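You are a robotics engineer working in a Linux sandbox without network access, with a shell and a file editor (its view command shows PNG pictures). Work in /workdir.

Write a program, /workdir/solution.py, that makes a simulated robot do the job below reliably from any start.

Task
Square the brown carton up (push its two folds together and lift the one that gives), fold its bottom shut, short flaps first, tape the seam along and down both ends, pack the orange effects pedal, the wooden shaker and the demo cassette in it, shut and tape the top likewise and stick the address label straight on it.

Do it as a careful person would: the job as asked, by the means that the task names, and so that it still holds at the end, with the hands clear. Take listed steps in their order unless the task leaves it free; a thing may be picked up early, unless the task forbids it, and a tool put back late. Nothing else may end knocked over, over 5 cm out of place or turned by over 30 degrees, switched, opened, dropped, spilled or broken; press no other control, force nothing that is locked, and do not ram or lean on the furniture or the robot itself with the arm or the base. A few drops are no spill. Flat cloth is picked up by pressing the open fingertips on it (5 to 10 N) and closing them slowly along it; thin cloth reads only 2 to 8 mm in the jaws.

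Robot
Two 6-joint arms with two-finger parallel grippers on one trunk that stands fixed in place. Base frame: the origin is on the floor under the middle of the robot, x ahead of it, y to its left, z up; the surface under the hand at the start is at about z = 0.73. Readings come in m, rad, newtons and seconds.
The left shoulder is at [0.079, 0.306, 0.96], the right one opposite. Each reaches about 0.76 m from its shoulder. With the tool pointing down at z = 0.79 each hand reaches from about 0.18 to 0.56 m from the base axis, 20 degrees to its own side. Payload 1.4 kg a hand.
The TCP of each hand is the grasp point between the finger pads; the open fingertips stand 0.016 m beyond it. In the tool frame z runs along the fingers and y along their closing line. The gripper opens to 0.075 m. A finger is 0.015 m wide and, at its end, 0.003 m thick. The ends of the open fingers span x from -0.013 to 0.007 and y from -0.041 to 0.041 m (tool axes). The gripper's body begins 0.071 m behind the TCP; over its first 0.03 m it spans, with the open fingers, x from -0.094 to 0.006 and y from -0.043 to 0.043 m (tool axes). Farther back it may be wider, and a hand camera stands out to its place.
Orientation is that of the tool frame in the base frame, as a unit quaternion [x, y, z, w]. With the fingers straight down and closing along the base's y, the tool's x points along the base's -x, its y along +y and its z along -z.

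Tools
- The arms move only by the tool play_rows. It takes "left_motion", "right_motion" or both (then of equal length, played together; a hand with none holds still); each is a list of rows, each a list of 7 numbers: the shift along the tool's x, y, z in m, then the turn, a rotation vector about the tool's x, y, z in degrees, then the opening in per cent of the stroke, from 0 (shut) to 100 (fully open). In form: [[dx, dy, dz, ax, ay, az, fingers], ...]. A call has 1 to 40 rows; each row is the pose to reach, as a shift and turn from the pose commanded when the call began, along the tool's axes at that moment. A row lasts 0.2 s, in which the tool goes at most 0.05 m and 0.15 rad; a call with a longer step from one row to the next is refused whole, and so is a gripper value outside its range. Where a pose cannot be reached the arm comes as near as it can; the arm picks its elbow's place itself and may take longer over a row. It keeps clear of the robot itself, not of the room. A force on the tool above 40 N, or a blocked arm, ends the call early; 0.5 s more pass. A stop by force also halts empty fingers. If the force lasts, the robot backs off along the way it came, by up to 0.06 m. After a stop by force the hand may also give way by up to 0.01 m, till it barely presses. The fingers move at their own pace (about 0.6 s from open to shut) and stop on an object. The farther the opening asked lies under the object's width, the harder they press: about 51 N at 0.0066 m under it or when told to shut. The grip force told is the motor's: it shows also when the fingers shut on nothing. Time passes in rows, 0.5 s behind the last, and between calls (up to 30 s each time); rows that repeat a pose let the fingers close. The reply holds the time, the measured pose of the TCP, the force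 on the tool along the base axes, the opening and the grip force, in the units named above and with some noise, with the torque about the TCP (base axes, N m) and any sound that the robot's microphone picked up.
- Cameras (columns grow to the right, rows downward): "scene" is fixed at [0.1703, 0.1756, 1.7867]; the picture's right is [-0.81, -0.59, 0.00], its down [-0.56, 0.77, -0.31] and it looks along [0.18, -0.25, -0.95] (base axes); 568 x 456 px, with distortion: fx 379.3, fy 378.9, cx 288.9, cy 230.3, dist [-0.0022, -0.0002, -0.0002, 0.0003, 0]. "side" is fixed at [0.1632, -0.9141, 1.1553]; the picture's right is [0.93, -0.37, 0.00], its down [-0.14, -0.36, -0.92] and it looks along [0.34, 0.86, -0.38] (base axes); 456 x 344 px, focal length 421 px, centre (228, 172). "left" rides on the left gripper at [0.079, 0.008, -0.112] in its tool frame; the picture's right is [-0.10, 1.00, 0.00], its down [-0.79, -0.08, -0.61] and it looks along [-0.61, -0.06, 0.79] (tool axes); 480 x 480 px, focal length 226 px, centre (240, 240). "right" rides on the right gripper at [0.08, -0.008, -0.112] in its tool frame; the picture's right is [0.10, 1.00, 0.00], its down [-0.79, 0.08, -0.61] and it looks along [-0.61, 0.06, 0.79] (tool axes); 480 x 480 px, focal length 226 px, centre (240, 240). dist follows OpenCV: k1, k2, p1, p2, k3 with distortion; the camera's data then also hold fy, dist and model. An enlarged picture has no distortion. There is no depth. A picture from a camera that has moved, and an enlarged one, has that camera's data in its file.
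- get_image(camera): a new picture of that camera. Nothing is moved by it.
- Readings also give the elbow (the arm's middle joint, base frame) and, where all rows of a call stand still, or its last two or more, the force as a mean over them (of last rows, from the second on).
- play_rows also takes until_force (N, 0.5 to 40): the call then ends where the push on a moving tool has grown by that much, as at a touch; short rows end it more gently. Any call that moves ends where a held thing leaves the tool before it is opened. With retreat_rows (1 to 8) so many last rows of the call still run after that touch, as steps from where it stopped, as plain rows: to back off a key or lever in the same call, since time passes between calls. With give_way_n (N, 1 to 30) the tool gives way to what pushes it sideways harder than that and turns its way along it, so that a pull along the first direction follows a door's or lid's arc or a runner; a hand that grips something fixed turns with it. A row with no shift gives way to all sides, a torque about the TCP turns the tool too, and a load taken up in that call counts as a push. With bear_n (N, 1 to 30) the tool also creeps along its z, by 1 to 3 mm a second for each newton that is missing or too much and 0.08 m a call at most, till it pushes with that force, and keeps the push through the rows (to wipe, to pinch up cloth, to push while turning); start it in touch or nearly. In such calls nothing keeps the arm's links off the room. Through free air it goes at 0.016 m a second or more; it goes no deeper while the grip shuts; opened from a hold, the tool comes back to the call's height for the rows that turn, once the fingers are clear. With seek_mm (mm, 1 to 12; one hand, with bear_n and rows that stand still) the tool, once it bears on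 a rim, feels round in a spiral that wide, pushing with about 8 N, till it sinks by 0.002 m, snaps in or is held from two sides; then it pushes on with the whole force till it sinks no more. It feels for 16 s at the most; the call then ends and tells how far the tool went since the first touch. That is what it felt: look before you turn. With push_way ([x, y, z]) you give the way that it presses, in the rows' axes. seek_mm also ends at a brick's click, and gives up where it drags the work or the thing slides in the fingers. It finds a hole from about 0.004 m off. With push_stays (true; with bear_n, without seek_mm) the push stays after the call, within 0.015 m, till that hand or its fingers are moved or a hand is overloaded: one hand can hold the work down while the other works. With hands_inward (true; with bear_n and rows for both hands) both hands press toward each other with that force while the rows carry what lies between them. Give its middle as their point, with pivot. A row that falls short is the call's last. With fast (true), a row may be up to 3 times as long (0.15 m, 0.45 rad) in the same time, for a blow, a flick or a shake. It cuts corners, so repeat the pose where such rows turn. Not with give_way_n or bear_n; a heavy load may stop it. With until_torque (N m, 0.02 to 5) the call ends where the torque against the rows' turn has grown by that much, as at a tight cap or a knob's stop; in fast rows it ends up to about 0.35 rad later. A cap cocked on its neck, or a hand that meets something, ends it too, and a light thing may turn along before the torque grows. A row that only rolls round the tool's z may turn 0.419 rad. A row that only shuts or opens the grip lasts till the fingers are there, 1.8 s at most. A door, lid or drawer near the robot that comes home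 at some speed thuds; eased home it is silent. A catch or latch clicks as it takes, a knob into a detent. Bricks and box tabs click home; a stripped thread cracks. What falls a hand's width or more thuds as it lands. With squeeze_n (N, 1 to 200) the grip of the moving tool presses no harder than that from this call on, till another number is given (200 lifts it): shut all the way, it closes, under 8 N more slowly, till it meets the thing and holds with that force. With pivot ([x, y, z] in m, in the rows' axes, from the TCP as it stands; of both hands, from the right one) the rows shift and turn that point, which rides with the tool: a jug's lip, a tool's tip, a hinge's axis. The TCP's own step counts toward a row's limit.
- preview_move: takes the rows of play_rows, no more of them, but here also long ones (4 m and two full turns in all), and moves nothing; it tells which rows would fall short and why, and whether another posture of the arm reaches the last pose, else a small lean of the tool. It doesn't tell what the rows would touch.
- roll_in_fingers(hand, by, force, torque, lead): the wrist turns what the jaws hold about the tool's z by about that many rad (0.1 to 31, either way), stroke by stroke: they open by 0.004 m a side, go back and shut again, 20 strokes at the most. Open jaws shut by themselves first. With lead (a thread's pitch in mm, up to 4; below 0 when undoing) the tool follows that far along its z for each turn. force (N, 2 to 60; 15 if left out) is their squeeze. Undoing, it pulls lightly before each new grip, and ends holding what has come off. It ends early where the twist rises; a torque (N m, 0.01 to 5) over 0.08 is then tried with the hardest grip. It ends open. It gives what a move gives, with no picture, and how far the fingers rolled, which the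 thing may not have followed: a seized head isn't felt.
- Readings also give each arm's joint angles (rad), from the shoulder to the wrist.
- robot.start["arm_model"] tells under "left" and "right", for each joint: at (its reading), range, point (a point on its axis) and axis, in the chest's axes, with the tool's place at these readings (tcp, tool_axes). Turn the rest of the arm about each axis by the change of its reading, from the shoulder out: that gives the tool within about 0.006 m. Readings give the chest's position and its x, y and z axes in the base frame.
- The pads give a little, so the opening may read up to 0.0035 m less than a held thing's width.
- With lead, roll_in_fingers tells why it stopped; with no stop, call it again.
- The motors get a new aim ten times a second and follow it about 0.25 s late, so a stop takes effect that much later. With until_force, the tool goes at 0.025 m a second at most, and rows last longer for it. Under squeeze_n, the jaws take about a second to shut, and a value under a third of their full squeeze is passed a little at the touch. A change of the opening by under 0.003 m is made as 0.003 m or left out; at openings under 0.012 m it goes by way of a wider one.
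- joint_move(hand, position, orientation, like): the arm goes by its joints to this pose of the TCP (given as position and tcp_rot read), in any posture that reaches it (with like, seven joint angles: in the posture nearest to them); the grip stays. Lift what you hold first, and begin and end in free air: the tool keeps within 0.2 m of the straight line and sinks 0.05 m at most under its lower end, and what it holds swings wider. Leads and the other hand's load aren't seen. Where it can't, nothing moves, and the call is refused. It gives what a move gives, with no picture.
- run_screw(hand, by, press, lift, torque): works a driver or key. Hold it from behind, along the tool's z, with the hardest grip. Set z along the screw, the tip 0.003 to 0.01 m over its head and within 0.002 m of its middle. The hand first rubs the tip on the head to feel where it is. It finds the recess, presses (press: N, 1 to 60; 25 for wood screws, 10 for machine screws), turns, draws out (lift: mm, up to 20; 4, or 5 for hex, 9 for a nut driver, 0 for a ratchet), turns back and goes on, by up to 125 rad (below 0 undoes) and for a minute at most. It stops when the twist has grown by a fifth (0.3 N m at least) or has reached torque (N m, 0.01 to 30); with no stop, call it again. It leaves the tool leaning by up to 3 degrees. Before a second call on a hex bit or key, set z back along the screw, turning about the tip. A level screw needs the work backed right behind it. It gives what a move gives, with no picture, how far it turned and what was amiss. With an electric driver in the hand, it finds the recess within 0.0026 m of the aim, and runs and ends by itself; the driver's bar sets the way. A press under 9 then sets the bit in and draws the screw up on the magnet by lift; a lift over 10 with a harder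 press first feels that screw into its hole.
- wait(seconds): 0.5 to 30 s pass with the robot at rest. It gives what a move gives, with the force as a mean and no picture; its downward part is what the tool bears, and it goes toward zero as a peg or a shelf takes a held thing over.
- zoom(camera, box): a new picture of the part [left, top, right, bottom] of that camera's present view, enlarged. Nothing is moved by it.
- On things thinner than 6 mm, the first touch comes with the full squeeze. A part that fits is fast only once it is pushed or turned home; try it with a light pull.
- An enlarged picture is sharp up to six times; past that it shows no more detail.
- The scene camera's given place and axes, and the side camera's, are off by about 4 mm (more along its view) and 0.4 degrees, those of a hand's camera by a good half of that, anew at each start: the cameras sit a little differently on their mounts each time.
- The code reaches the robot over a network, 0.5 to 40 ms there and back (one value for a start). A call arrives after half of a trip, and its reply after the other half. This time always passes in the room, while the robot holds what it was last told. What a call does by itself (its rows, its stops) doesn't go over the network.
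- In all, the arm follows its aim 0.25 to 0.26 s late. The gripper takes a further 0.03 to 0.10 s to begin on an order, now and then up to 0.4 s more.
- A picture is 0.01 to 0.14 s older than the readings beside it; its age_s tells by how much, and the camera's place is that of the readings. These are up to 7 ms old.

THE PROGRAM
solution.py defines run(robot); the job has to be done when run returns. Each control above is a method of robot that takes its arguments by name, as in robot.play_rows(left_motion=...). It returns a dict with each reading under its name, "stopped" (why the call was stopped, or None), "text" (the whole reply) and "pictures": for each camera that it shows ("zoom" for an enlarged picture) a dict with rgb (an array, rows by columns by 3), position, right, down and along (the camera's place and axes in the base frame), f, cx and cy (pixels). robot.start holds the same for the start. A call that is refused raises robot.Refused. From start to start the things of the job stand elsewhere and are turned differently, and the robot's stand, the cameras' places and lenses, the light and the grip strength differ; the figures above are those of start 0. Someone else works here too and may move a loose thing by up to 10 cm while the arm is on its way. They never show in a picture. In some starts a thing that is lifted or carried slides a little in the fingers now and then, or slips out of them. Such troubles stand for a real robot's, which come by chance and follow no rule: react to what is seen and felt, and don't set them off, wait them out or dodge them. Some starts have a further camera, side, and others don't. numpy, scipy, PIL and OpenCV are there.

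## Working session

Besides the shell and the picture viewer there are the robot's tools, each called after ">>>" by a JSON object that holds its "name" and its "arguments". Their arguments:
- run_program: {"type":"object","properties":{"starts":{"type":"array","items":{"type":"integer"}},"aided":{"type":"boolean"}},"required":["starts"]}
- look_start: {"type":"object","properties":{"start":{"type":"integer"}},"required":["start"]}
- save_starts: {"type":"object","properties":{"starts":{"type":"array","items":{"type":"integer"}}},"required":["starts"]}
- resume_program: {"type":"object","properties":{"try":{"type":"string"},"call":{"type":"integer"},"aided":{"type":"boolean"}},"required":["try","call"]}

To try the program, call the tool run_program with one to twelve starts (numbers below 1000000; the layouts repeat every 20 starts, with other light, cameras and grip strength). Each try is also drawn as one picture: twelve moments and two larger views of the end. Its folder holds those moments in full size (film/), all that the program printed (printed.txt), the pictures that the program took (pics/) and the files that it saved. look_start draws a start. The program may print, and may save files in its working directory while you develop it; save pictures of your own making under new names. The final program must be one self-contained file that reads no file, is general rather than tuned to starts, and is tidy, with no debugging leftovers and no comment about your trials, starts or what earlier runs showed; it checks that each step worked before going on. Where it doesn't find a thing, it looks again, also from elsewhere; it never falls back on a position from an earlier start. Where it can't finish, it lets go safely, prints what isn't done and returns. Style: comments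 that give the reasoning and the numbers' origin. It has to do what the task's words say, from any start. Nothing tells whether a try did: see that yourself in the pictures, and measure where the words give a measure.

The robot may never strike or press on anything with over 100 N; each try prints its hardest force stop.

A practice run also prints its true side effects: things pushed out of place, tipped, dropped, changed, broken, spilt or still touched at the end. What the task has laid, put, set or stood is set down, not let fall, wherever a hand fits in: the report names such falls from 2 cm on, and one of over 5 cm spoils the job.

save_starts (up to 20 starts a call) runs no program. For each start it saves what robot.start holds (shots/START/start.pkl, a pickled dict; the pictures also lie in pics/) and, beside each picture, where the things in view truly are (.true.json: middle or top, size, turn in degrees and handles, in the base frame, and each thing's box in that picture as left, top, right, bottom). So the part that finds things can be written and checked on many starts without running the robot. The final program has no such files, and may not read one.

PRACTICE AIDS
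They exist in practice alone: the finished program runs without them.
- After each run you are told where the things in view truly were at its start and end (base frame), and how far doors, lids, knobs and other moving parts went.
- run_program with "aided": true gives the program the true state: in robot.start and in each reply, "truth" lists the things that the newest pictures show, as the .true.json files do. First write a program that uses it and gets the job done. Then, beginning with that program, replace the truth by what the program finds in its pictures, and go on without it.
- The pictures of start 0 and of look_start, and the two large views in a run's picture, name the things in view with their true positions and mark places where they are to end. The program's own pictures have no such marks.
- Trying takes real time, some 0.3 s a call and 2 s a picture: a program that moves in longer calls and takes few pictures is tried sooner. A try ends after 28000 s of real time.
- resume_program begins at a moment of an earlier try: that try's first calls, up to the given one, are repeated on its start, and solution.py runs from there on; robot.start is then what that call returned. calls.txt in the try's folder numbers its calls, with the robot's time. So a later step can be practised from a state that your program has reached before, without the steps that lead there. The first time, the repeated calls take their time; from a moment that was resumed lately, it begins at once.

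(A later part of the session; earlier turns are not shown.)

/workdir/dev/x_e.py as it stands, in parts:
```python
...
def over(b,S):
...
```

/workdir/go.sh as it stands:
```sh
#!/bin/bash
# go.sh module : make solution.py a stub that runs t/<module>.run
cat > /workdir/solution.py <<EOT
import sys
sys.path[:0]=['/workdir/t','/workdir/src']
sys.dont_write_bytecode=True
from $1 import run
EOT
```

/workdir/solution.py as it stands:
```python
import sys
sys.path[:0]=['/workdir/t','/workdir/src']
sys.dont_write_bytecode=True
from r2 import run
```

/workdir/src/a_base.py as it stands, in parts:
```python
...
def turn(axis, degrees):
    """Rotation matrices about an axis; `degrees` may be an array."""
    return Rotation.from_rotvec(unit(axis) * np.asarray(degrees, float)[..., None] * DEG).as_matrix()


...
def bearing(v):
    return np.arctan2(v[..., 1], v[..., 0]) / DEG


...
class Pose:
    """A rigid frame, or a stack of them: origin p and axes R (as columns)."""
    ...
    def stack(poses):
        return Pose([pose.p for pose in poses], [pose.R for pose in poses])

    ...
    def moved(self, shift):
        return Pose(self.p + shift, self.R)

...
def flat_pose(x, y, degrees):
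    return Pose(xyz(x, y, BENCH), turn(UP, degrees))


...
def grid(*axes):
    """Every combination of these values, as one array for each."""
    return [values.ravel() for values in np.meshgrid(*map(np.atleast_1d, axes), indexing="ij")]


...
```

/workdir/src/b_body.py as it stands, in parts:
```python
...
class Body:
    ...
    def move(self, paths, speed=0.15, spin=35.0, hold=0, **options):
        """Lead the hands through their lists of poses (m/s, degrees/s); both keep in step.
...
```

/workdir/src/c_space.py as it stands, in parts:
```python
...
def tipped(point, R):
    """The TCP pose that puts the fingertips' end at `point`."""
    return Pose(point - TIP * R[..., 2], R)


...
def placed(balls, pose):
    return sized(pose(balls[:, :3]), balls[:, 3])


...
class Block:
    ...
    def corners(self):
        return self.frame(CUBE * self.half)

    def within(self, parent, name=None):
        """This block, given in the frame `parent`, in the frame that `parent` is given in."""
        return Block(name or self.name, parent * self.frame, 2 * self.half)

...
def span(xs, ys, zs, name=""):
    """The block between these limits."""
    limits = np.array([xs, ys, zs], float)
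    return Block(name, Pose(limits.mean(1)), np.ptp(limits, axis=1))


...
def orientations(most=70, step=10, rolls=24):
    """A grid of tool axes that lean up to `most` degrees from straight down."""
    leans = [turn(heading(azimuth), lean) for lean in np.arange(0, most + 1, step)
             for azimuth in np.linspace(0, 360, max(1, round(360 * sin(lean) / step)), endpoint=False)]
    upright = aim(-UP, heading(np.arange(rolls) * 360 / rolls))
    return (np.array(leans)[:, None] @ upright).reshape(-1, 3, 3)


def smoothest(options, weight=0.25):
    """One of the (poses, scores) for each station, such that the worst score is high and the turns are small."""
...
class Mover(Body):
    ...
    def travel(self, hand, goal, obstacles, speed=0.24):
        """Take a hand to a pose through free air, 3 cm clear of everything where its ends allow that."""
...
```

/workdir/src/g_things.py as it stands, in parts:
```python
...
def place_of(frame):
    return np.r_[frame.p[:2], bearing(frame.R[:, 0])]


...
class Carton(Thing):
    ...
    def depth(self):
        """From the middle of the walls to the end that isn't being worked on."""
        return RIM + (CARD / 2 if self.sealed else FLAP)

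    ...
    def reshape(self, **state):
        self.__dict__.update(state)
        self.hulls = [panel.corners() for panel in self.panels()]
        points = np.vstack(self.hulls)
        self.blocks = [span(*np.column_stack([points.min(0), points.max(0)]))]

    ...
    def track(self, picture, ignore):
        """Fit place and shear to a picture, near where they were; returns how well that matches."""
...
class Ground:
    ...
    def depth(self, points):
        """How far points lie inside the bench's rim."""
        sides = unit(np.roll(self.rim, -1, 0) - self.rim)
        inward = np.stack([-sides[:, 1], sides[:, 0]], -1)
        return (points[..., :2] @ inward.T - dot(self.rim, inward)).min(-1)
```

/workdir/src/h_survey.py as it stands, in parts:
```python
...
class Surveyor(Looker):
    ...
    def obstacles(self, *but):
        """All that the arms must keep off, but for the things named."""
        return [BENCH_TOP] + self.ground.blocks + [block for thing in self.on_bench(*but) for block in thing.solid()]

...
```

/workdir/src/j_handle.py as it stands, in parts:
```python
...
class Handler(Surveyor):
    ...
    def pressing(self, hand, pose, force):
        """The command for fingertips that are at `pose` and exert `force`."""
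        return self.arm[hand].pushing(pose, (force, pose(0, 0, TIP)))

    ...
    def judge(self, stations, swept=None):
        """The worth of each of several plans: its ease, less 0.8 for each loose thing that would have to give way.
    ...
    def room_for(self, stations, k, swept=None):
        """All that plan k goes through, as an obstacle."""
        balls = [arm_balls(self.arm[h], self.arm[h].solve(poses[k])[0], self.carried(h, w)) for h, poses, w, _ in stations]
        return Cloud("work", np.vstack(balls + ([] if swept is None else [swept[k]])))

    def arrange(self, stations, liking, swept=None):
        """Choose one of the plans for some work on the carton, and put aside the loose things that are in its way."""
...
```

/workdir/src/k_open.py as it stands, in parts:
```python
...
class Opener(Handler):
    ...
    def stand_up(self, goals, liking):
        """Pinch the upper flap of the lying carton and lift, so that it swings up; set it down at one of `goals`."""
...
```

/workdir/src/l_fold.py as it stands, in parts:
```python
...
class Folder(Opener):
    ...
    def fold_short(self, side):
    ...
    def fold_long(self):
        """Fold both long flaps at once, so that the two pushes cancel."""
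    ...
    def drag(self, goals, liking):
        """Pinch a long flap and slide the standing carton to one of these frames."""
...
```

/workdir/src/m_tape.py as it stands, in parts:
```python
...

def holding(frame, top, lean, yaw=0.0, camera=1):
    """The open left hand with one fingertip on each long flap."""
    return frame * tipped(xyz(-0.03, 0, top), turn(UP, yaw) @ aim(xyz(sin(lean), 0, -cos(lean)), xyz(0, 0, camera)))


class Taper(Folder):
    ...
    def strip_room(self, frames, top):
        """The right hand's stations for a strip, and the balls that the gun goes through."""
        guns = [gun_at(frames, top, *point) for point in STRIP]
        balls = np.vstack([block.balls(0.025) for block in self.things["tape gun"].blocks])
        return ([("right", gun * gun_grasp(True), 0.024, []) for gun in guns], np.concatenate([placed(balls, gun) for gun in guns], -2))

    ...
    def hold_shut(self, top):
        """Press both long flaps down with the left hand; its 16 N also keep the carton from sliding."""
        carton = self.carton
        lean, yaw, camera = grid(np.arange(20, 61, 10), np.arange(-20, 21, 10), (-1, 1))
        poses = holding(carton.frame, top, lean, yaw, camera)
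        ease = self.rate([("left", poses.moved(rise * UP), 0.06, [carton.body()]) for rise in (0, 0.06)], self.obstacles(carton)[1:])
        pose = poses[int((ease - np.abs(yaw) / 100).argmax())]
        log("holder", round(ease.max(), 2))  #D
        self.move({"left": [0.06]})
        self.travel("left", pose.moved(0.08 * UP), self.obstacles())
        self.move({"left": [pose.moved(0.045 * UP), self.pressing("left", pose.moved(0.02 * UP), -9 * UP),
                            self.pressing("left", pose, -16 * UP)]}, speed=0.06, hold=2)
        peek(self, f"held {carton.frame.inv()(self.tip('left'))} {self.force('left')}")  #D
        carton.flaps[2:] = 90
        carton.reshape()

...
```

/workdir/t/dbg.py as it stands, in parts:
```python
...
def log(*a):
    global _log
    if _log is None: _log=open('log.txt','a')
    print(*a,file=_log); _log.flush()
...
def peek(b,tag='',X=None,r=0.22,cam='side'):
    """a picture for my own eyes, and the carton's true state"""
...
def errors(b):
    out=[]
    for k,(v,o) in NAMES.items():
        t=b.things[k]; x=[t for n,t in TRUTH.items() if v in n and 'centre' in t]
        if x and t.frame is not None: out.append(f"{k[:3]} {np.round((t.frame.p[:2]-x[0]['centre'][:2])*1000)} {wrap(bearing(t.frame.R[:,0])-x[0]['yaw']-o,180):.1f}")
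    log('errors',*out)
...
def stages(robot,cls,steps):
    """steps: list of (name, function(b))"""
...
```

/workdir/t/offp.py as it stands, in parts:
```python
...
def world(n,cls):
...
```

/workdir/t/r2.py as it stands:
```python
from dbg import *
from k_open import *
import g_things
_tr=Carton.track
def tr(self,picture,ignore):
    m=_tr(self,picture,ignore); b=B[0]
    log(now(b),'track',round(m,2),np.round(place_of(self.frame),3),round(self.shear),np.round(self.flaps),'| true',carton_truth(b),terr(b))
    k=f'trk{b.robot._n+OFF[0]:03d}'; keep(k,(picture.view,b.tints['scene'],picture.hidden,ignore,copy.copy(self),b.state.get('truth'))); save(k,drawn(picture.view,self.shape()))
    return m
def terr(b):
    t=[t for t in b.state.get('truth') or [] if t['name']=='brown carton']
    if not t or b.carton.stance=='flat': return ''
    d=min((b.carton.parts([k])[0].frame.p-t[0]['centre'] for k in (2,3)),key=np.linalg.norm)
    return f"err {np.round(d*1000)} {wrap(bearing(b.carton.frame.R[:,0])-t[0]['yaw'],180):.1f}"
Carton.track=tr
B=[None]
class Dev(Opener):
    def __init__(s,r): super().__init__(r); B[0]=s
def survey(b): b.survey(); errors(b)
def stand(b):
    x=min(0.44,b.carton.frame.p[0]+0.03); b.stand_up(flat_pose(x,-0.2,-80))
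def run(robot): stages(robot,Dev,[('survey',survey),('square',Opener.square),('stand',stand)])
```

```bash
cd /workdir; cat > src/n_turn.py <<'E'
from m_tape import *

# Held between two fingertips high up near its front, the carton swings with its open end toward the robot.
# Their way, in its frame: up, down till the far edge of that end stands on the bench, and in an arc round that edge.
SWING = [vec(0, -0.042, z) for z in (0.14, 0.16, 0.18)] + [vec(0, -0.022, 0.2)]
SWING += [vec(0, -0.075, up) + turn(vec(1, 0, 0), -angle) @ vec(0, -0.12, 0.14)
          for angle, up in ((60, 0.025), (60, -0.002), (70, -0.003), (80, -0.003), (90, -0.004))]
SWING_ROOM = span((-0.108, 0.108), (-0.1, 0.125), (0, 0.18))
SIDE = {"left": -1, "right": 1}


class Turner(Taper):
    """Chooses where the carton is worked on, brings it there and turns it over."""

    def work_room(self, frames, tops):
        """The stations that matter most for the choice of a work place, and the balls swept there."""
        stations, swept = [], [placed(SWING_ROOM.balls(0.02), frames)]
        for top in tops:
            own, balls = self.strip_room(frames, top)
            stations += own + [("left", holding(frames, top + rise, 55), 0.06, []) for rise in (0, 0.06)]
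            swept.append(balls)
        if max(tops) > 0.15:
            for h, lean, yaw in (("left", 60, 20), ("right", 45, -40)):
                axes = turn(UP, yaw) @ aim(vec(-SIDE[h] * sin(lean), 0, -cos(lean)), -UP)
                stations += [(h, frames * tipped(point + (SIDE[h] * 0.12, 0, 0), axes), 0.0, []) for point in SWING[::4]]
        return stations, np.concatenate(swept, -2)

    def work_places(self, tops, frames=None):
        """Frames for the standing carton, the best first, and their worth for closing it at these heights."""
        frames = frames or flat_pose(*grid(np.arange(0.38, 0.53, 0.02), np.arange(-0.32, -0.02, 0.02), np.arange(-95, -59, 7)))
        worth = self.judge(*self.work_room(frames, tops))[0]
        worth += 15 * np.minimum(self.ground.depth(frames(SWING_ROOM.corners()[::2] * 0.9)).min(-1), 0)
        # Of equally good places, those in the middle of what the arms can do leave the most room for error.
        worth -= 2 * np.linalg.norm(frames.p[:, :2] - (0.44, -0.17), axis=1) + np.abs(bearing(frames.R[..., 0]) + 76) / 100
        order = np.argsort(-worth)[:24]
        log("places", np.round(place_of(frames[order[0]]), 3), np.round(worth[order[[0, -1]]], 2))  #D
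        return frames[order], worth[order]

    def reserve(self, tops):
        """Keep the best work place free of loose things from now on."""
        stations, swept = self.work_room(self.work_places(tops)[0][:1], tops)
        self.zone = [self.room_for(stations, 0, swept)]

    def bring_to_work(self, tops):
        """Slide the carton back if it has strayed to where the gun can't follow it."""
        for _ in range(3):
            here = self.work_places(tops, Pose.stack([self.carton.frame]))[1][0]
            frames, worth = self.work_places(tops)
            if here > min(worth[0] - 0.35, 0.9):
                return
            self.drag(frames, worth)

    def lay_down(self):
        """Lay the carton, which stands on its open end, on its far wall."""
        carton = self.carton
        frame, u = carton.frame, carton.frame.R[:, 0]
        self.move({h: [0.0] for h in HANDS})
        wall = span((-0.108, 0.108), (-0.2, 0.2), (-0.05, 0.35)).within(frame)
        tools = {}
        for h in HANDS:
            axes = frame.R @ turn(vec(0, 1, 0), SIDE[h] * 90) @ orientations(60)
            options = [self.options(h, tipped(frame(point) + SIDE[h] * 0.108 * u, axes), self.obstacles(carton), [wall], 0.0,
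                                    0.3 * np.abs(axes[..., 2] @ u)) for point in SWING]
            tools[h], ease = smoothest(options, weight=2)
            log("lay", h, round(ease, 2))  #D
        self.arrange([(h, Pose.stack([pose]), 0.0, []) for h in HANDS for pose in tools[h][::4]], 0.0,
                     placed(SWING_ROOM.balls(0.02), frame)[None])

        def beside(hand, k, gap, rise=0.0):
            return tools[hand][k].moved(SIDE[hand] * gap * u + rise * UP)

        def squeezing(hand, k, force=7.0):
            return self.pressing(hand, tools[hand][k], -SIDE[hand] * force * u + 0.4 * UP)

        for h in HANDS:
            self.travel(h, beside(h, 0, 0.03, 0.02), self.obstacles())
        self.move({h: [beside(h, 0, 0.012), squeezing(h, 0, 2), squeezing(h, 0)] for h in HANDS}, speed=0.04, hold=2)
        for k in range(1, len(SWING)):
            self.move({h: squeezing(h, k) for h in HANDS}, speed=0.06)
            if k in (3, 5, 8): peek(self, f"lay {k}")  #D
        self.move({h: [tools[h][-1], beside(h, -1, 0.03, 0.02)] for h in HANDS}, speed=0.05)
        carton.frame = frame * Pose((0, FLAP + RIM - 0.075, 0))
        carton.reshape(stance="lying", sealed=True, flaps=np.zeros(4))
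        self.track()
E
cat > t/r3.py <<'E'
from r2 import *
from n_turn import *
class Dev(Turner):
    def __init__(s,r): super().__init__(r); B[0]=s
T1,T2=0.179,0.105
def square(b): b.reserve((T1,T2)); b.square(); errors(b)
def stand(b): b.stand_up(*b.work_places((T1,T2)))
def short(b):
    for s in (1,0): b.fold_short(s); b.track()
def long(b): b.fold_long(); b.track()
def bring(b): b.bring_to_work((T1,))
def tape(b): b.tape(); b.track()
def stand2(b): b.stand_up(*b.work_places((T2,)))
STEPS=[('survey',survey),('square',square),('stand',stand),('short',short),('long',long),('bring',bring),('tape',tape),('lay',Turner.lay_down),('stand2',stand2)]
def run(robot): stages(robot,Dev,STEPS)
E
cat > t/p3.py <<'E'
from offp import *
from n_turn import *
for n in map(int,sys.argv[1:]):
    b=world(n,Turner); t0=time.time(); print(n,end=' '); b.work_places((0.179,0.105))
print(time.time()-t0)
E
cd t; python3 p3.py $(seq 0 19)
```

```text
0 places [  0.5  -0.2 -95. ] [-3.25 -4.34]
1 places [  0.52  -0.16 -88.  ] [-4.91 -5.9 ]
2 places [  0.46  -0.2  -95.  ] [-3.77 -4.49]
3 places [  0.46  -0.18 -95.  ] [-3.3  -4.34]
4 places [  0.44  -0.18 -95.  ] [-3.59 -4.49]
5 places [  0.5  -0.2 -95. ] [-3.26 -4.3 ]
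6 places [  0.5  -0.2 -95. ] [-3.25 -4.56]
7 places [  0.44  -0.18 -95.  ] [-3.59 -4.57]
8 places [  0.5  -0.2 -95. ] [-3.26 -4.38]
9 places [  0.5   -0.22 -95.  ] [-3.69 -4.73]
10 places [  0.5  -0.2 -95. ] [-3.25 -4.32]
11 places [  0.42  -0.18 -95.  ] [-3.93 -5.11]
12 places [  0.46  -0.2  -95.  ] [-3.77 -4.61]
13 places [  0.46  -0.18 -95.  ] [-3.31 -4.66]
14 places [  0.5   -0.22 -95.  ] [-3.69 -4.74]
15 places [  0.46  -0.18 -95.  ] [-3.31 -4.45]
16 places [  0.4   -0.18 -95.  ] [-4.3  -5.52]
17 places [  0.5  -0.2 -95. ] [-3.26 -4.38]
18 places [  0.46  -0.18 -95.  ] [-3.31 -4.45]
19 places [  0.46  -0.18 -95.  ] [-3.3  -4.49]
6.070591449737549
```

```bash
cd /workdir; python3 - <<'E'
p='src/m_tape.py'; s=open(p).read()
s=s.replace("def holding(frame, top, lean, yaw=0.0, camera=1):","def holding(frame, top, lean, yaw=0.0):").replace("aim(xyz(sin(lean), 0, -cos(lean)), xyz(0, 0, camera))","aim(xyz(sin(lean), 0, -cos(lean)), -UP)")
s=s.replace("lean, yaw, camera = grid(np.arange(20, 61, 10), np.arange(-20, 21, 10), (-1, 1))","lean, yaw = grid(np.arange(20, 66, 5), np.arange(-20, 21, 10))").replace("holding(carton.frame, top, lean, yaw, camera)","holding(carton.frame, top, lean, yaw)")
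s=s.replace("(ease - np.abs(yaw) / 100).argmax()","(ease - np.abs(yaw) / 100 - np.abs(lean - 40) / 200).argmax()")
open(p,'w').write(s)
E
cd t; python3 p3.py $(seq 0 19)
```

```text
0 places [  0.4   -0.26 -74.  ] [1.2  0.82]
1 places [  0.48  -0.14 -67.  ] [-0.99 -1.35]
2 places [  0.4   -0.16 -74.  ] [1.   0.32]
3 places [  0.4   -0.22 -74.  ] [1.22 0.74]
4 places [  0.4   -0.14 -81.  ] [1.13 0.6 ]
5 places [  0.44  -0.18 -81.  ] [1.48 1.35]
6 places [  0.4  -0.2 -88. ] [1.07 0.7 ]
7 places [  0.4  -0.2 -74. ] [1.31 1.08]
8 places [  0.4   -0.18 -81.  ] [1.23 0.89]
9 places [  0.38  -0.24 -81.  ] [1.15 0.97]
10 places [  0.44  -0.22 -74.  ] [1.48 1.18]
11 places [  0.42  -0.22 -74.  ] [0.44 0.16]
12 places [  0.4   -0.06 -74.  ] [1.11 0.33]
13 places [  0.38  -0.22 -81.  ] [0.35 0.02]
14 places [  0.38  -0.28 -74.  ] [0.93 0.28]
15 places [  0.42  -0.16 -74.  ] [1.3  1.11]
16 places [  0.4   -0.26 -74.  ] [-0.45 -1.49]
17 places [  0.38  -0.22 -81.  ] [1.15 0.54]
18 places [  0.44  -0.12 -67.  ] [1.18 0.97]
19 places [  0.44  -0.14 -88.  ] [0.97 0.57]
5.7738306522369385
```

```bash
cd /workdir; ./go.sh r3; rm -f ck/*
```

```text
(no output)
```

>>> {"name": "run_program", "arguments": {"starts": [9,5], "aided": true}}

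```text
start 9: the program ran to its end; ended at 203 s after 129 calls; force stops 1, the hardest at 40 N; side effects: none; picture: runs/062_start9/film.png
truly, at the start (base frame, m): brown carton middle [0.375, -0.185, 0.732], turned -90.0 degrees; orange effects pedal middle [0.564, -0.095, 0.749], turned -102.0 degrees; brown carton inside top [0.33, -0.185, 0.808], turned -90.0 degrees; wooden shaker middle [0.364, 0.108, 0.748], turned -13.0 degrees; demo cassette middle [0.565, -0.26, 0.765], turned -88.0 degrees; address label middle [0.5, 0.055, 0.805], turned -90.0 degrees; woofer middle [0.315, 0.365, 0.759], turned -90.0 degrees; brass thumb nut middle [0.295, 0.463, 0.737], turned -90.0 degrees; brass thumb nut middle [0.35, 0.463, 0.737], turned -90.0 degrees; woofer ring middle [0.315, 0.245, 0.735], turned -90.0 degrees; plywood frame middle [0.49, 0.385, 0.742], turned 0.0 degrees; brown carton left bottom flap middle [0.29, -0.155, 0.738], turned to 0.0 degrees (shut 90.0, open 0.0); brown carton front bottom flap middle [0.286, -0.185, 0.732], turned to 0.0 degrees (shut 90.0, open 0.0); brown carton left wall middle [0.375, -0.155, 0.738], turned to 2.0 degrees (shut 90.0, open 0.0); brown carton back bottom flap middle [0.286, -0.335, 0.741], turned to 0.0 degrees (shut 90.0, open 0.0); brown carton back wall middle [0.375, -0.335, 0.741], turned to 178.0 degrees (shut 90.0, open 0.0)
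truly, at the end (base frame, m): brown carton middle [0.424, -0.158, 0.732], turned -114.0 degrees; orange effects pedal middle [0.57, -0.085, 0.749], turned -115.0 degrees; brown carton inside top [0.383, -0.14, 0.808], turned -114.0 degrees; wooden shaker middle [0.364, 0.108, 0.748], turned -13.0 degrees; demo cassette middle [0.565, -0.26, 0.765], turned -88.0 degrees; address label middle [0.5, 0.055, 0.805], turned -90.0 degrees; brown carton right wall middle [0.362, -0.296, 0.793], turned to 53.9 degrees (shut 90.0, open 0.0); brown carton right top flap middle [0.439, -0.331, 0.793], turned to -0.1 degrees (shut 90.0, open 0.0); brown carton back wall middle [0.388, -0.239, 0.857], turned to 126.1 degrees (shut 90.0, open 0.0); brown carton back top flap middle [0.469, -0.275, 0.857], turned to 0.0 degrees (shut 90.0, open 0.0); brown carton right bottom flap middle [0.285, -0.261, 0.793], turned to 0.3 degrees (shut 90.0, open 0.0); red tape gun middle [0.424, -0.571, 0.759], turned 10.0 degrees; brown carton back bottom flap middle [0.307, -0.202, 0.857], turned to 0.0 degrees (shut 90.0, open 0.0); woofer middle [0.315, 0.365, 0.759], turned -90.0 degrees; woofer ring middle [0.315, 0.245, 0.735], turned -90.0 degrees; plywood frame middle [0.49, 0.385, 0.742], turned 0.0 degrees
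truly, parts that move: brown carton left bottom flap turns from 90 (shut) to 0 (open) degrees: 0 at the start, 0 to 0 on the way, 0 at the end; brown carton front bottom flap turns from 90 (shut) to 0 (open) degrees: 0 at the start, 0 to 0.4 on the way, 0.4 at the end; brown carton left wall turns from 90 (shut) to 0 (open) degrees: 2 at the start, 2 to 107.2 on the way, 66 at the end; brown carton back bottom flap turns from 90 (shut) to 0 (open) degrees: 0 at the start, 0 to 0 on the way, 0 at the end; brown carton back wall turns from 90 (shut) to 0 (open) degrees: 178 at the start, 72.8 to 178 on the way, 126.1 at the end; brown carton right bottom flap turns from 90 (shut) to 0 (open) degrees: -0 at the start, -0.1 to 0.3 on the way, 0.3 at the end; brown carton right wall turns from 90 (shut) to 0 (open) degrees: 2 at the start, 2 to 107.2 on the way, 53.9 at the end; brown carton left top flap turns from 90 (shut) to 0 (open) degrees: 0 at the start, 0 to 0.1 on the way, 0.1 at the end

start 5: the program ran to its end; ended at 297 s after 198 calls; force stops 0; side effects: none; picture: runs/062_start5/film.png
truly, at the start (base frame, m): brown carton middle [0.475, -0.085, 0.732], turned -90.0 degrees; orange effects pedal middle [0.336, 0.144, 0.749], turned 178.0 degrees; brown carton inside top [0.43, -0.085, 0.808], turned -90.0 degrees; wooden shaker middle [0.465, 0.149, 0.748], turned -112.0 degrees; demo cassette middle [0.665, -0.16, 0.765], turned -88.0 degrees; address label middle [0.6, 0.155, 0.805], turned -90.0 degrees; woofer middle [0.415, 0.465, 0.759], turned -90.0 degrees; brass thumb nut middle [0.395, 0.563, 0.737], turned -90.0 degrees; brown carton front bottom flap middle [0.386, -0.085, 0.732], turned to 0.0 degrees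 (shut 90.0, open 0.0); brown carton left bottom flap middle [0.39, -0.055, 0.738], turned to 0.0 degrees (shut 90.0, open 0.0); brown carton back bottom flap middle [0.386, -0.235, 0.741], turned to 0.0 degrees (shut 90.0, open 0.0); woofer ring middle [0.415, 0.345, 0.735], turned -90.0 degrees; brown carton right bottom flap middle [0.39, -0.265, 0.734], turned to -0.0 degrees (shut 90.0, open 0.0); brown carton left wall middle [0.475, -0.055, 0.738], turned to 2.0 degrees (shut 90.0, open 0.0); brown carton back wall middle [0.475, -0.235, 0.741], turned to 178.0 degrees (shut 90.0, open 0.0); brown carton right wall middle [0.475, -0.265, 0.734], turned to 2.0 degrees (shut 90.0, open 0.0)
truly, at the end (base frame, m): brown carton middle [0.393, -0.094, 0.856], turned -141.0 degrees; orange effects pedal middle [0.336, 0.144, 0.749], turned 178.0 degrees; brown carton inside top [0.442, -0.153, 0.901], turned -141.0 degrees; wooden shaker middle [0.465, 0.149, 0.748], turned -112.0 degrees; demo cassette middle [0.665, -0.16, 0.765], turned -88.0 degrees; address label middle [0.6, 0.155, 0.805], turned -90.0 degrees; brown carton right bottom flap middle [0.367, -0.216, 0.939], turned to 21.7 degrees (shut 90.0, open 0.0); woofer middle [0.415, 0.465, 0.759], turned -90.0 degrees; woofer ring middle [0.415, 0.345, 0.735], turned -90.0 degrees; brown carton right wall middle [0.356, -0.224, 0.856], turned to 86.2 degrees (shut 90.0, open 0.0); brown carton back bottom flap middle [0.483, -0.218, 0.945], turned to 1.3 degrees (shut 90.0, open 0.0); brown carton right top flap middle [0.356, -0.224, 0.772], turned to -0.0 degrees (shut 90.0, open 0.0); plywood frame middle [0.59, 0.485, 0.742], turned 0.0 degrees; brown carton front bottom flap middle [0.394, -0.095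, 0.945], turned to 1.4 degrees (shut 90.0, open 0.0); brown carton back wall middle [0.483, -0.219, 0.856], turned to 93.8 degrees (shut 90.0, open 0.0); grey baffle middle [0.59, 0.338, 0.741], turned 0.0 degrees
truly, parts that move: brown carton front bottom flap turns from 90 (shut) to 0 (open) degrees: 0 at the start, -3 to 2.8 on the way, 1.4 at the end; brown carton left bottom flap turns from 90 (shut) to 0 (open) degrees: 0 at the start, 0 to 45.3 on the way, 20.9 at the end; brown carton back bottom flap turns from 90 (shut) to 0 (open) degrees: 0 at the start, -5.9 to 2.8 on the way, 1.3 at the end; brown carton right bottom flap turns from 90 (shut) to 0 (open) degrees: -0 at the start, -0 to 46.4 on the way, 21.7 at the end; brown carton left wall turns from 90 (shut) to 0 (open) degrees: 2 at the start, 2 to 135 on the way, 87.8 at the end; brown carton back wall turns from 90 (shut) to 0 (open) degrees: 178 at the start, 45 to 178 on the way, 93.8 at the end; brown carton right wall turns from 90 (shut) to 0 (open) degrees: 2 at the start, 2 to 135 on the way, 86.2 at the end; brown carton left top flap turns from 90 (shut) to 0 (open) degrees: 0 at the start, 0 to 0 on the way, 0 at the end
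```

```bash
cd /workdir; for d in $(ls -dt runs/*/ | head -2); do echo $d; grep -v " push \| roll " $d/log.txt | cut -c1-200; done
```

```text
runs/062_start5/
errors eff [-0. -0.] 0.0 sha [-1. -0.] 0.0 cas [-2.  0.] 0.7 lab [-1. -1.] -0.0 tap [-1.  3.] -0.8
MARK survey call 67 t=82 real 64
places [  0.44  -0.14 -74.  ] [1.52 1.33]
[68 t=82] track 0.99 [  0.474  -0.085 -90.096] 2 [0. 0. 0. 0.] | true th=-819  [0.475, -0.085, 0.732] -90 0 
arrange 28 0.34 1.07 [1.0, 1.0, 1.0, 1.0, 1.0]
spread -0.04 [ 1.   0.6 -1. ] [ 1.   0.6 -1. ] 0.04 -0.04
confirm carton 0.99 [-3.   2.4  0.6]
[87 t=117] peek 40 th=46  [0.478, -0.084, 0.732] -88 0
[98 t=139]   !! stopped in row 7 (right hand): the held thing left the tool; the commanded pose is now the measured one
[100 t=141] peek over th=135 rbf=2 [0.454, -0.111, 0.732] -93 0
[105 t=149] track 1.0 [  0.445  -0.128 -91.59 ] 87 [0. 0. 0. 0.] | true th=86  [0.446, -0.127, 0.732] -92 0 err [-1. -1. -0.] 0.4
errors eff [-0. -0.] 0.0 sha [-1. -0.] 0.0 cas [-2.  0.] 0.7 lab [-1. -1.] -0.0 tap [-1.  3.] -0.8
MARK square call 106 t=151 real 52
places [  0.44  -0.14 -74.  ] [1.52 1.33]
arrange 101 0.86 1.49 [1.0, 1.0, 1.0, 1.0, 0.86]
stand [  0.42  -0.2  -81.  ] 1 0 0.0 14
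[117 t=182] track 0.98 [  0.463  -0.181 -81.276] 77 [0. 0. 0. 0.] | true th=78  [0.387, -0.177, 0.856] -81 90 err [-1.  2.  1.] -0.3
MARK stand call 118 t=183 real 28
arrange 31 0.3 1.04 [1.0, 0.64, 0.65, 0.3]
short 1 [np.int64(-1), np.int64(20), np.float64(-0.025)]
[126 t=193] peek short 55 w=0.0608 th=77 bbf=-6 rbf=34 [0.388, -0.164, 0.856] -81 90
[134 t=201] peek short 165.0 w=0.0137 th=81 rbf=22 [0.391, -0.121, 0.856] -88 90
[141 t=209] track 0.95 [  0.467  -0.125 -87.928] 81 [ 0. 90.  0.  0.] | true th=80 rbf=22 [0.392, -0.115, 0.856] -88 90 err [-1. -1.  1.] 0.1
arrange 58 0.46 1.17 [1.0, 0.48, 0.7, 0.46]
short 0 [np.int64(1), np.int64(-10), np.float64(0.025)]
[149 t=221] peek short 55 w=0.0608 th=80 fbf=-2 lbf=27 rbf=22 [0.391, -0.135, 0.856] -88 90
[157 t=229] peek short 165.0 w=0.0137 th=84 lbf=21 rbf=22 [0.389, -0.184, 0.856] -87 90
[164 t=239] track 0.91 [  0.464  -0.194 -86.152] 84 [90. 90.  0.  0.] | true th=84 lbf=21 rbf=22 [0.388, -0.19, 0.856] -86 90 err [-0. -0.  1.] -0.2
MARK short call 165 t=240 real 39
long 0.44 {'left': 2, 'right': 3}
[172 t=261]   !! stopped in row 7 (right hand): the arm was blocked (hand on something outside); the commanded pose is now the 
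[174 t=264] peek long 40 F=14.8 th=90 bbf=3 fbf=3 lbf=21 rbf=22 [0.388, -0.194, 0.856] -98 88
[175 t=267]   !! stopped in row 10 (right hand): the arm was blocked (hand on something outside); the commanded pose is now the
[180 t=274] peek long 95 F=10.5 th=90 bbf=3 lbf=21 rbf=22 btf=-5 ftf=8 [0.377, -0.191, 0.856] -100 90
[184 t=286] track 0.29 [  0.464  -0.194 -86.152] 90 [90. 90. 50. 50.] | true th=86 lbf=21 rbf=22 [0.393, -0.094, 0.856] -141 90 err [  -5. -105.    1.] 54.8
[196 t=291] track 0.91 [   0.809   -0.678 -179.897] 90 [90. 90. 50. 50.] | true th=86 rbf=22 [0.393, -0.094, 0.856] -141 90 err [ 416. -507.    1.] -38.9
MARK long call 197 t=293 real 47
places [   0.809   -0.678 -179.897] [-60.99 -60.99]
places [  0.44  -0.18 -74.  ] [1.56 1.48]
arrange 19 -2.49 -9.94 [-2.06, -2.49, 1.0, 1.0]
: b.bring_to_work((T1,))
                  ~~~~~~~~~~~~~~~^^^^^^^
  File "/workdir/src/n_turn.py", line 51, in bring_to_work
    self.drag(frames, worth)
    ~~~~~~~~~^^^^^^^^^^^^^^^
  File "/workdir/src/l_fold.py", line 117, in drag
    k = self.arrange([("right", pose, 0.024, []) for pose in (start * back, start, end, end * back)],
                     liking[goal] - np.abs(forward) / 200, placed(carton.blocks[0].balls(0.015), goals[goal]))
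  File "/workdir/src/j_handle.py", line 113, in arrange
    raise Failed("there is no room for the hands")
a_base.Failed: there is no room for the hands

[198 t=293] peek failed th=86 rbf=22 [0.393, -0.094, 0.856] -141 90
runs/062_start9/
errors eff [-2. -1.] -0.5 sha [-0. -2.] -0.1 cas [-1. -0.] 0.9 lab [-1. -2.] 0.0 tap [1. 1.] -0.9
MARK survey call 66 t=85 real 65
places [  0.38  -0.18 -74.  ] [1.11 0.91]
[67 t=85] track 0.99 [  0.375  -0.186 -89.892] 2 [0. 0. 0. 0.] | true th=2  [0.375, -0.185, 0.732] -90 0 
arrange 33 0.41 1.13 [1.0, 1.0, 1.0, 1.0, 1.0]
spread -0.04 [ 1.   0.3 -1. ] [ 1.   0.6 -1. ] 0.08 0.0
confirm carton 0.99 [ 1.8  4.7 -0.4]
[78 t=112]   !! stopped in row 5 (right hand): the force on the tool passed its limit at 40 N (the readings are from after the
[85 t=122] peek 40 th=2  [0.38, -0.181, 0.757] -86 14
[90 t=132] track 0.99 [  0.378  -0.187 -88.007] 2 [0. 0. 0. 0.] | true th=2  [0.378, -0.185, 0.732] -88 0 
arrange 33 0.45 1.16 [1.0, 1.0, 1.0, 1.0, 1.0]
spread -0.04 [ 1.   0.3 -1. ] [ 1.   0.9 -1. ] 0.08 0.0
confirm carton 0.81 [ 0.5  2.6 -1.9]
[109 t=158] peek 40 th=38  [0.38, -0.186, 0.732] -85 0
[122 t=183] peek over th=72  [0.421, -0.155, 0.732] -116 0
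[127 t=192] track 0.99 [   0.424   -0.16  -114.452] 56 [0. 0. 0. 0.] | true th=54  [0.424, -0.158, 0.732] -114 0 err [-0. -2. -0.] -0.5
errors eff [ -8. -11.] 12.5 sha [-0. -2.] -0.1 cas [-1. -0.] 0.9 lab [-1. -2.] 0.0 tap [1. 1.] -0.9
MARK square call 128 t=194 real 79
places [  0.38  -0.18 -74.  ] [1.11 0.91]
arrange 29 0.91 0.73 [1.0, 0.91, 1.0, 1.0, 1.0]
 for pose in poses[:2] + poses[4::2]],
                     liking[goal] - np.abs(sway) / 100 - 5 * np.abs(along) - short / 70, swept)
  File "/workdir/src/j_handle.py", line 118, in arrange
    self.put_aside(thing, keep_off)
    ~~~~~~~~~~~~~~^^^^^^^^^^^^^^^^^
  File "/workdir/src/j_handle.py", line 236, in put_aside
    self.shift(thing, frames, self.liking_for(thing, frames))
    ~~~~~~~~~~^^^^^^^^^^^^^^^^^^^^^^^^^^^^^^^^^^^^^^^^^^^^^^^
  File "/workdir/src/j_handle.py", line 213, in shift
    raise Failed(f"the {thing.name} can't be moved")
a_base.Failed: the effects pedal can't be moved

[129 t=194] peek failed th=54  [0.424, -0.158, 0.732] -114 0
```

```bash
cd /workdir; grep " push \|!!" runs/062_start9/log.txt | cut -c1-150; grep " push " runs/062_start5/log.txt | cut -c1-150; ls runs/062_start9/pics runs/062_start5/pics | tr '\n' ' '; sed -n 76,80p runs/062_start9/calls.txt | cut -c1-200
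```

```text
[78 t=112]   !! stopped in row 5 (right hand): the force on the tool passed its limit at 40 N (the readings are from after the
[78 t=112] push 5 0 [-0.107 -0.039  0.006] [ 0.268 -0.041  0.003]
[79 t=114] push 10 0 [-0.102 -0.041  0.008] [ 0.254 -0.044  0.005]
[80 t=116] push 13 0 [-0.101 -0.041  0.009] [ 0.252 -0.042  0.011]
[81 t=118] push 16 8 [-0.101 -0.041  0.009] [ 0.249 -0.043  0.022]
[82 t=119] push 16 15 [-0.101 -0.041  0.009] [ 0.248 -0.04   0.036]
[83 t=120] push 12.8 25 [-0.102 -0.041  0.009] [ 0.247 -0.038  0.058]
[84 t=122] push 9.6 40 [-0.104 -0.04   0.008] [ 0.24  -0.032  0.091]
[86 t=125] push 5 20 [-0.104 -0.04   0.008] [ 0.25  -0.041  0.051]
[87 t=127] push 0 0 [-0.105 -0.039  0.007] [ 0.258 -0.039  0.007]
[102 t=150] push 5 0 [-0.104 -0.043  0.003] [ 0.257 -0.042  0.004]
[103 t=151] push 10 0 [-0.103 -0.043  0.004] [ 0.255 -0.041  0.004]
[104 t=153] push 13 0 [-0.102 -0.043  0.005] [ 0.252 -0.041  0.012]
[105 t=154] push 16 8 [-0.102 -0.043  0.005] [ 0.25  -0.041  0.022]
[106 t=155] push 16 15 [-0.102 -0.043  0.005] [ 0.249 -0.04   0.024]
[107 t=157] push 12.8 25 [-0.103 -0.043  0.004] [ 0.243 -0.04   0.049]
[108 t=158] push 9.6 40 [-0.104 -0.044  0.003] [ 0.225 -0.037  0.087]
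[110 t=160] push 6 60 [-0.105 -0.044  0.002] [ 0.181 -0.035  0.126]
[111 t=163] push 4.5 80 [-0.105 -0.044  0.002] [ 0.126 -0.038  0.144]
[112 t=164] push 4 90 [-0.106 -0.044  0.002] [ 0.102 -0.04   0.145]
[113 t=166] push 4.5 90 [-0.102 -0.041  0.01 ] [ 0.099 -0.047  0.145]
[114 t=169] push 4.5 90 [-0.021 -0.042  0.018] [ 0.176 -0.047  0.144]
[115 t=171] push 4 95 [-0.026 -0.045  0.002] [ 0.166 -0.047  0.134]
[80 t=107] push 5 0 [-0.103 -0.047  0.003] [ 0.26  -0.043  0.003]
[81 t=109] push 10 0 [-0.103 -0.046  0.003] [ 0.257 -0.043  0.004]
[82 t=111] push 13 0 [-0.102 -0.046  0.004] [ 0.256 -0.04   0.012]
[83 t=112] push 16 8 [-0.102 -0.045  0.004] [ 0.253 -0.04   0.022]
[84 t=114] push 16 15 [-0.102 -0.045  0.004] [ 0.249 -0.039  0.04 ]
[85 t=115] push 12.8 25 [-0.103 -0.045  0.004] [ 0.238 -0.038  0.069]
[86 t=117] push 9.6 40 [-0.104 -0.044  0.004] [ 0.212 -0.038  0.105]
[88 t=119] push 6 60 [-0.105 -0.044  0.003] [ 0.173 -0.04   0.133]
[89 t=121] push 4.5 80 [-0.105 -0.044  0.003] [ 0.125 -0.041  0.147]
[90 t=122] push 4 90 [-0.105 -0.044  0.003] [ 0.102 -0.042  0.149]
[91 t=124] push 4.5 90 [-0.101 -0.046  0.008] [ 0.099 -0.05   0.15 ]
[92 t=127] push 4.5 90 [-0.061 -0.086  0.01 ] [ 0.138 -0.087  0.152]
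[93 t=128] push 4 95 [-0.064 -0.087  0.003] [ 0.127 -0.089  0.147]
runs/062_start5/pics: 000_left.json 000_left.png 000_right.json 000_right.png 000_scene.json 000_scene.png 000_side.json 000_side.png 005_scene.json 005_scene.png 006_scene.json 006_scene.png 007_zoom.json 007_zoom.png 008_zoom.json 008_zoom.png 012_left.json 012_left.png 016_left.json 016_left.png 019_left.json 019_left.png 023_left.json 023_left.png 026_left.json 026_left.png 030_left.json 030_left.png 036_right.json 036_right.png 040_right.json 040_right.png 043_right.json 043_right.png 047_right.json 047_right.png 051_right.json 051_right.png 054_right.json 054_right.png 057_zoom.json 057_zoom.png 058_zoom.json 058_zoom.png 059_zoom.json 059_zoom.png 060_scene.json 060_scene.png 061_zoom.json 061_zoom.png 062_zoom.json 062_zoom.png 063_scene.json 063_scene.png 064_zoom.json 064_zoom.png 065_zoom.json 065_zoom.png 066_scene.json 066_scene.png 067_zoom.json 067_zoom.png 068_zoom.json 068_zoom.png 069_scene.json 069_scene.png 070_zoom.json 070_zoom.png 071_zoom.json 071_zoom.png 072_zoom.json 072_zoom.png 073_scene.json 073_scene.png 074_zoom.json 074_zoom.png 075_zoom.json 075_zoom.png 076_zoom.json 076_zoom.png 077_scene.json 077_scene.png 079_zoom.json 079_zoom.png 085_right.json 085_right.png 103_zoom.json 103_zoom.png 119_zoom.json 119_zoom.png 125_zoom.json 125_zoom.png 140_zoom.json 140_zoom.png 150_zoom.json 150_zoom.png 158_zoom.json 158_zoom.png 166_zoom.json 166_zoom.png 175_zoom.json 175_zoom.png 184_zoom.json 184_zoom.png 191_zoom.json 191_zoom.png 203_zoom.json 203_zoom.png 210_zoom.json 210_zoom.png 215_zoom.json 215_zoom.png 216_zoom.json 216_zoom.png 219_scene.json 219_scene.png 220_zoom.json 220_zoom.png 221_zoom.json 221_zoom.png 222_zoom.json 222_zoom.png 223_zoom.json 223_zoom.png 224_zoom.json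 224_zoom.png 225_zoom.json 225_zoom.png 226_zoom.json 226_zoom.png 227_zoom.json 227_zoom.png 229_zoom.json 229_zoom.png  runs/062_start9/pics: 000_left.json 000_left.png 000_right.json 000_right.png 000_scene.json 000_scene.png 000_side.json 000_side.png 005_scene.json 005_scene.png 006_scene.json 006_scene.png 007_zoom.json 007_zoom.png 008_zoom.json 008_zoom.png 012_left.json 012_left.png 015_left.json 015_left.png 019_left.json 019_left.png 023_left.json 023_left.png 026_left.json 026_left.png 030_left.json 030_left.png 036_right.json 036_right.png 040_right.json 040_right.png 043_right.json 043_right.png 047_right.json 047_right.png 051_right.json 051_right.png 055_right.json 055_right.png 057_zoom.json 057_zoom.png 058_zoom.json 058_zoom.png 059_zoom.json 059_zoom.png 060_scene.json 060_scene.png 061_zoom.json 061_zoom.png 062_zoom.json 062_zoom.png 063_scene.json 063_scene.png 064_zoom.json 064_zoom.png 065_zoom.json 065_zoom.png 066_scene.json 066_scene.png 067_zoom.json 067_zoom.png 068_zoom.json 068_zoom.png 069_scene.json 069_scene.png 070_zoom.json 070_zoom.png 071_zoom.json 071_zoom.png 072_zoom.json 072_zoom.png 073_scene.json 073_scene.png 074_zoom.json 074_zoom.png 075_zoom.json 075_zoom.png 076_scene.json 076_scene.png 078_zoom.json 078_zoom.png 085_right.json 085_right.png 101_zoom.json 101_zoom.png 108_zoom.json 108_zoom.png 113_right.json 113_right.png 130_zoom.json 130_zoom.png 145_zoom.json 145_zoom.png 151_zoom.json 151_zoom.png 153_zoom.json 153_zoom.png 76 109.3 s play_rows
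77 110.2 s play_rows
78 111.7 s play_rows
79 114.3 s play_rows
80 116.0 s play_rows
```

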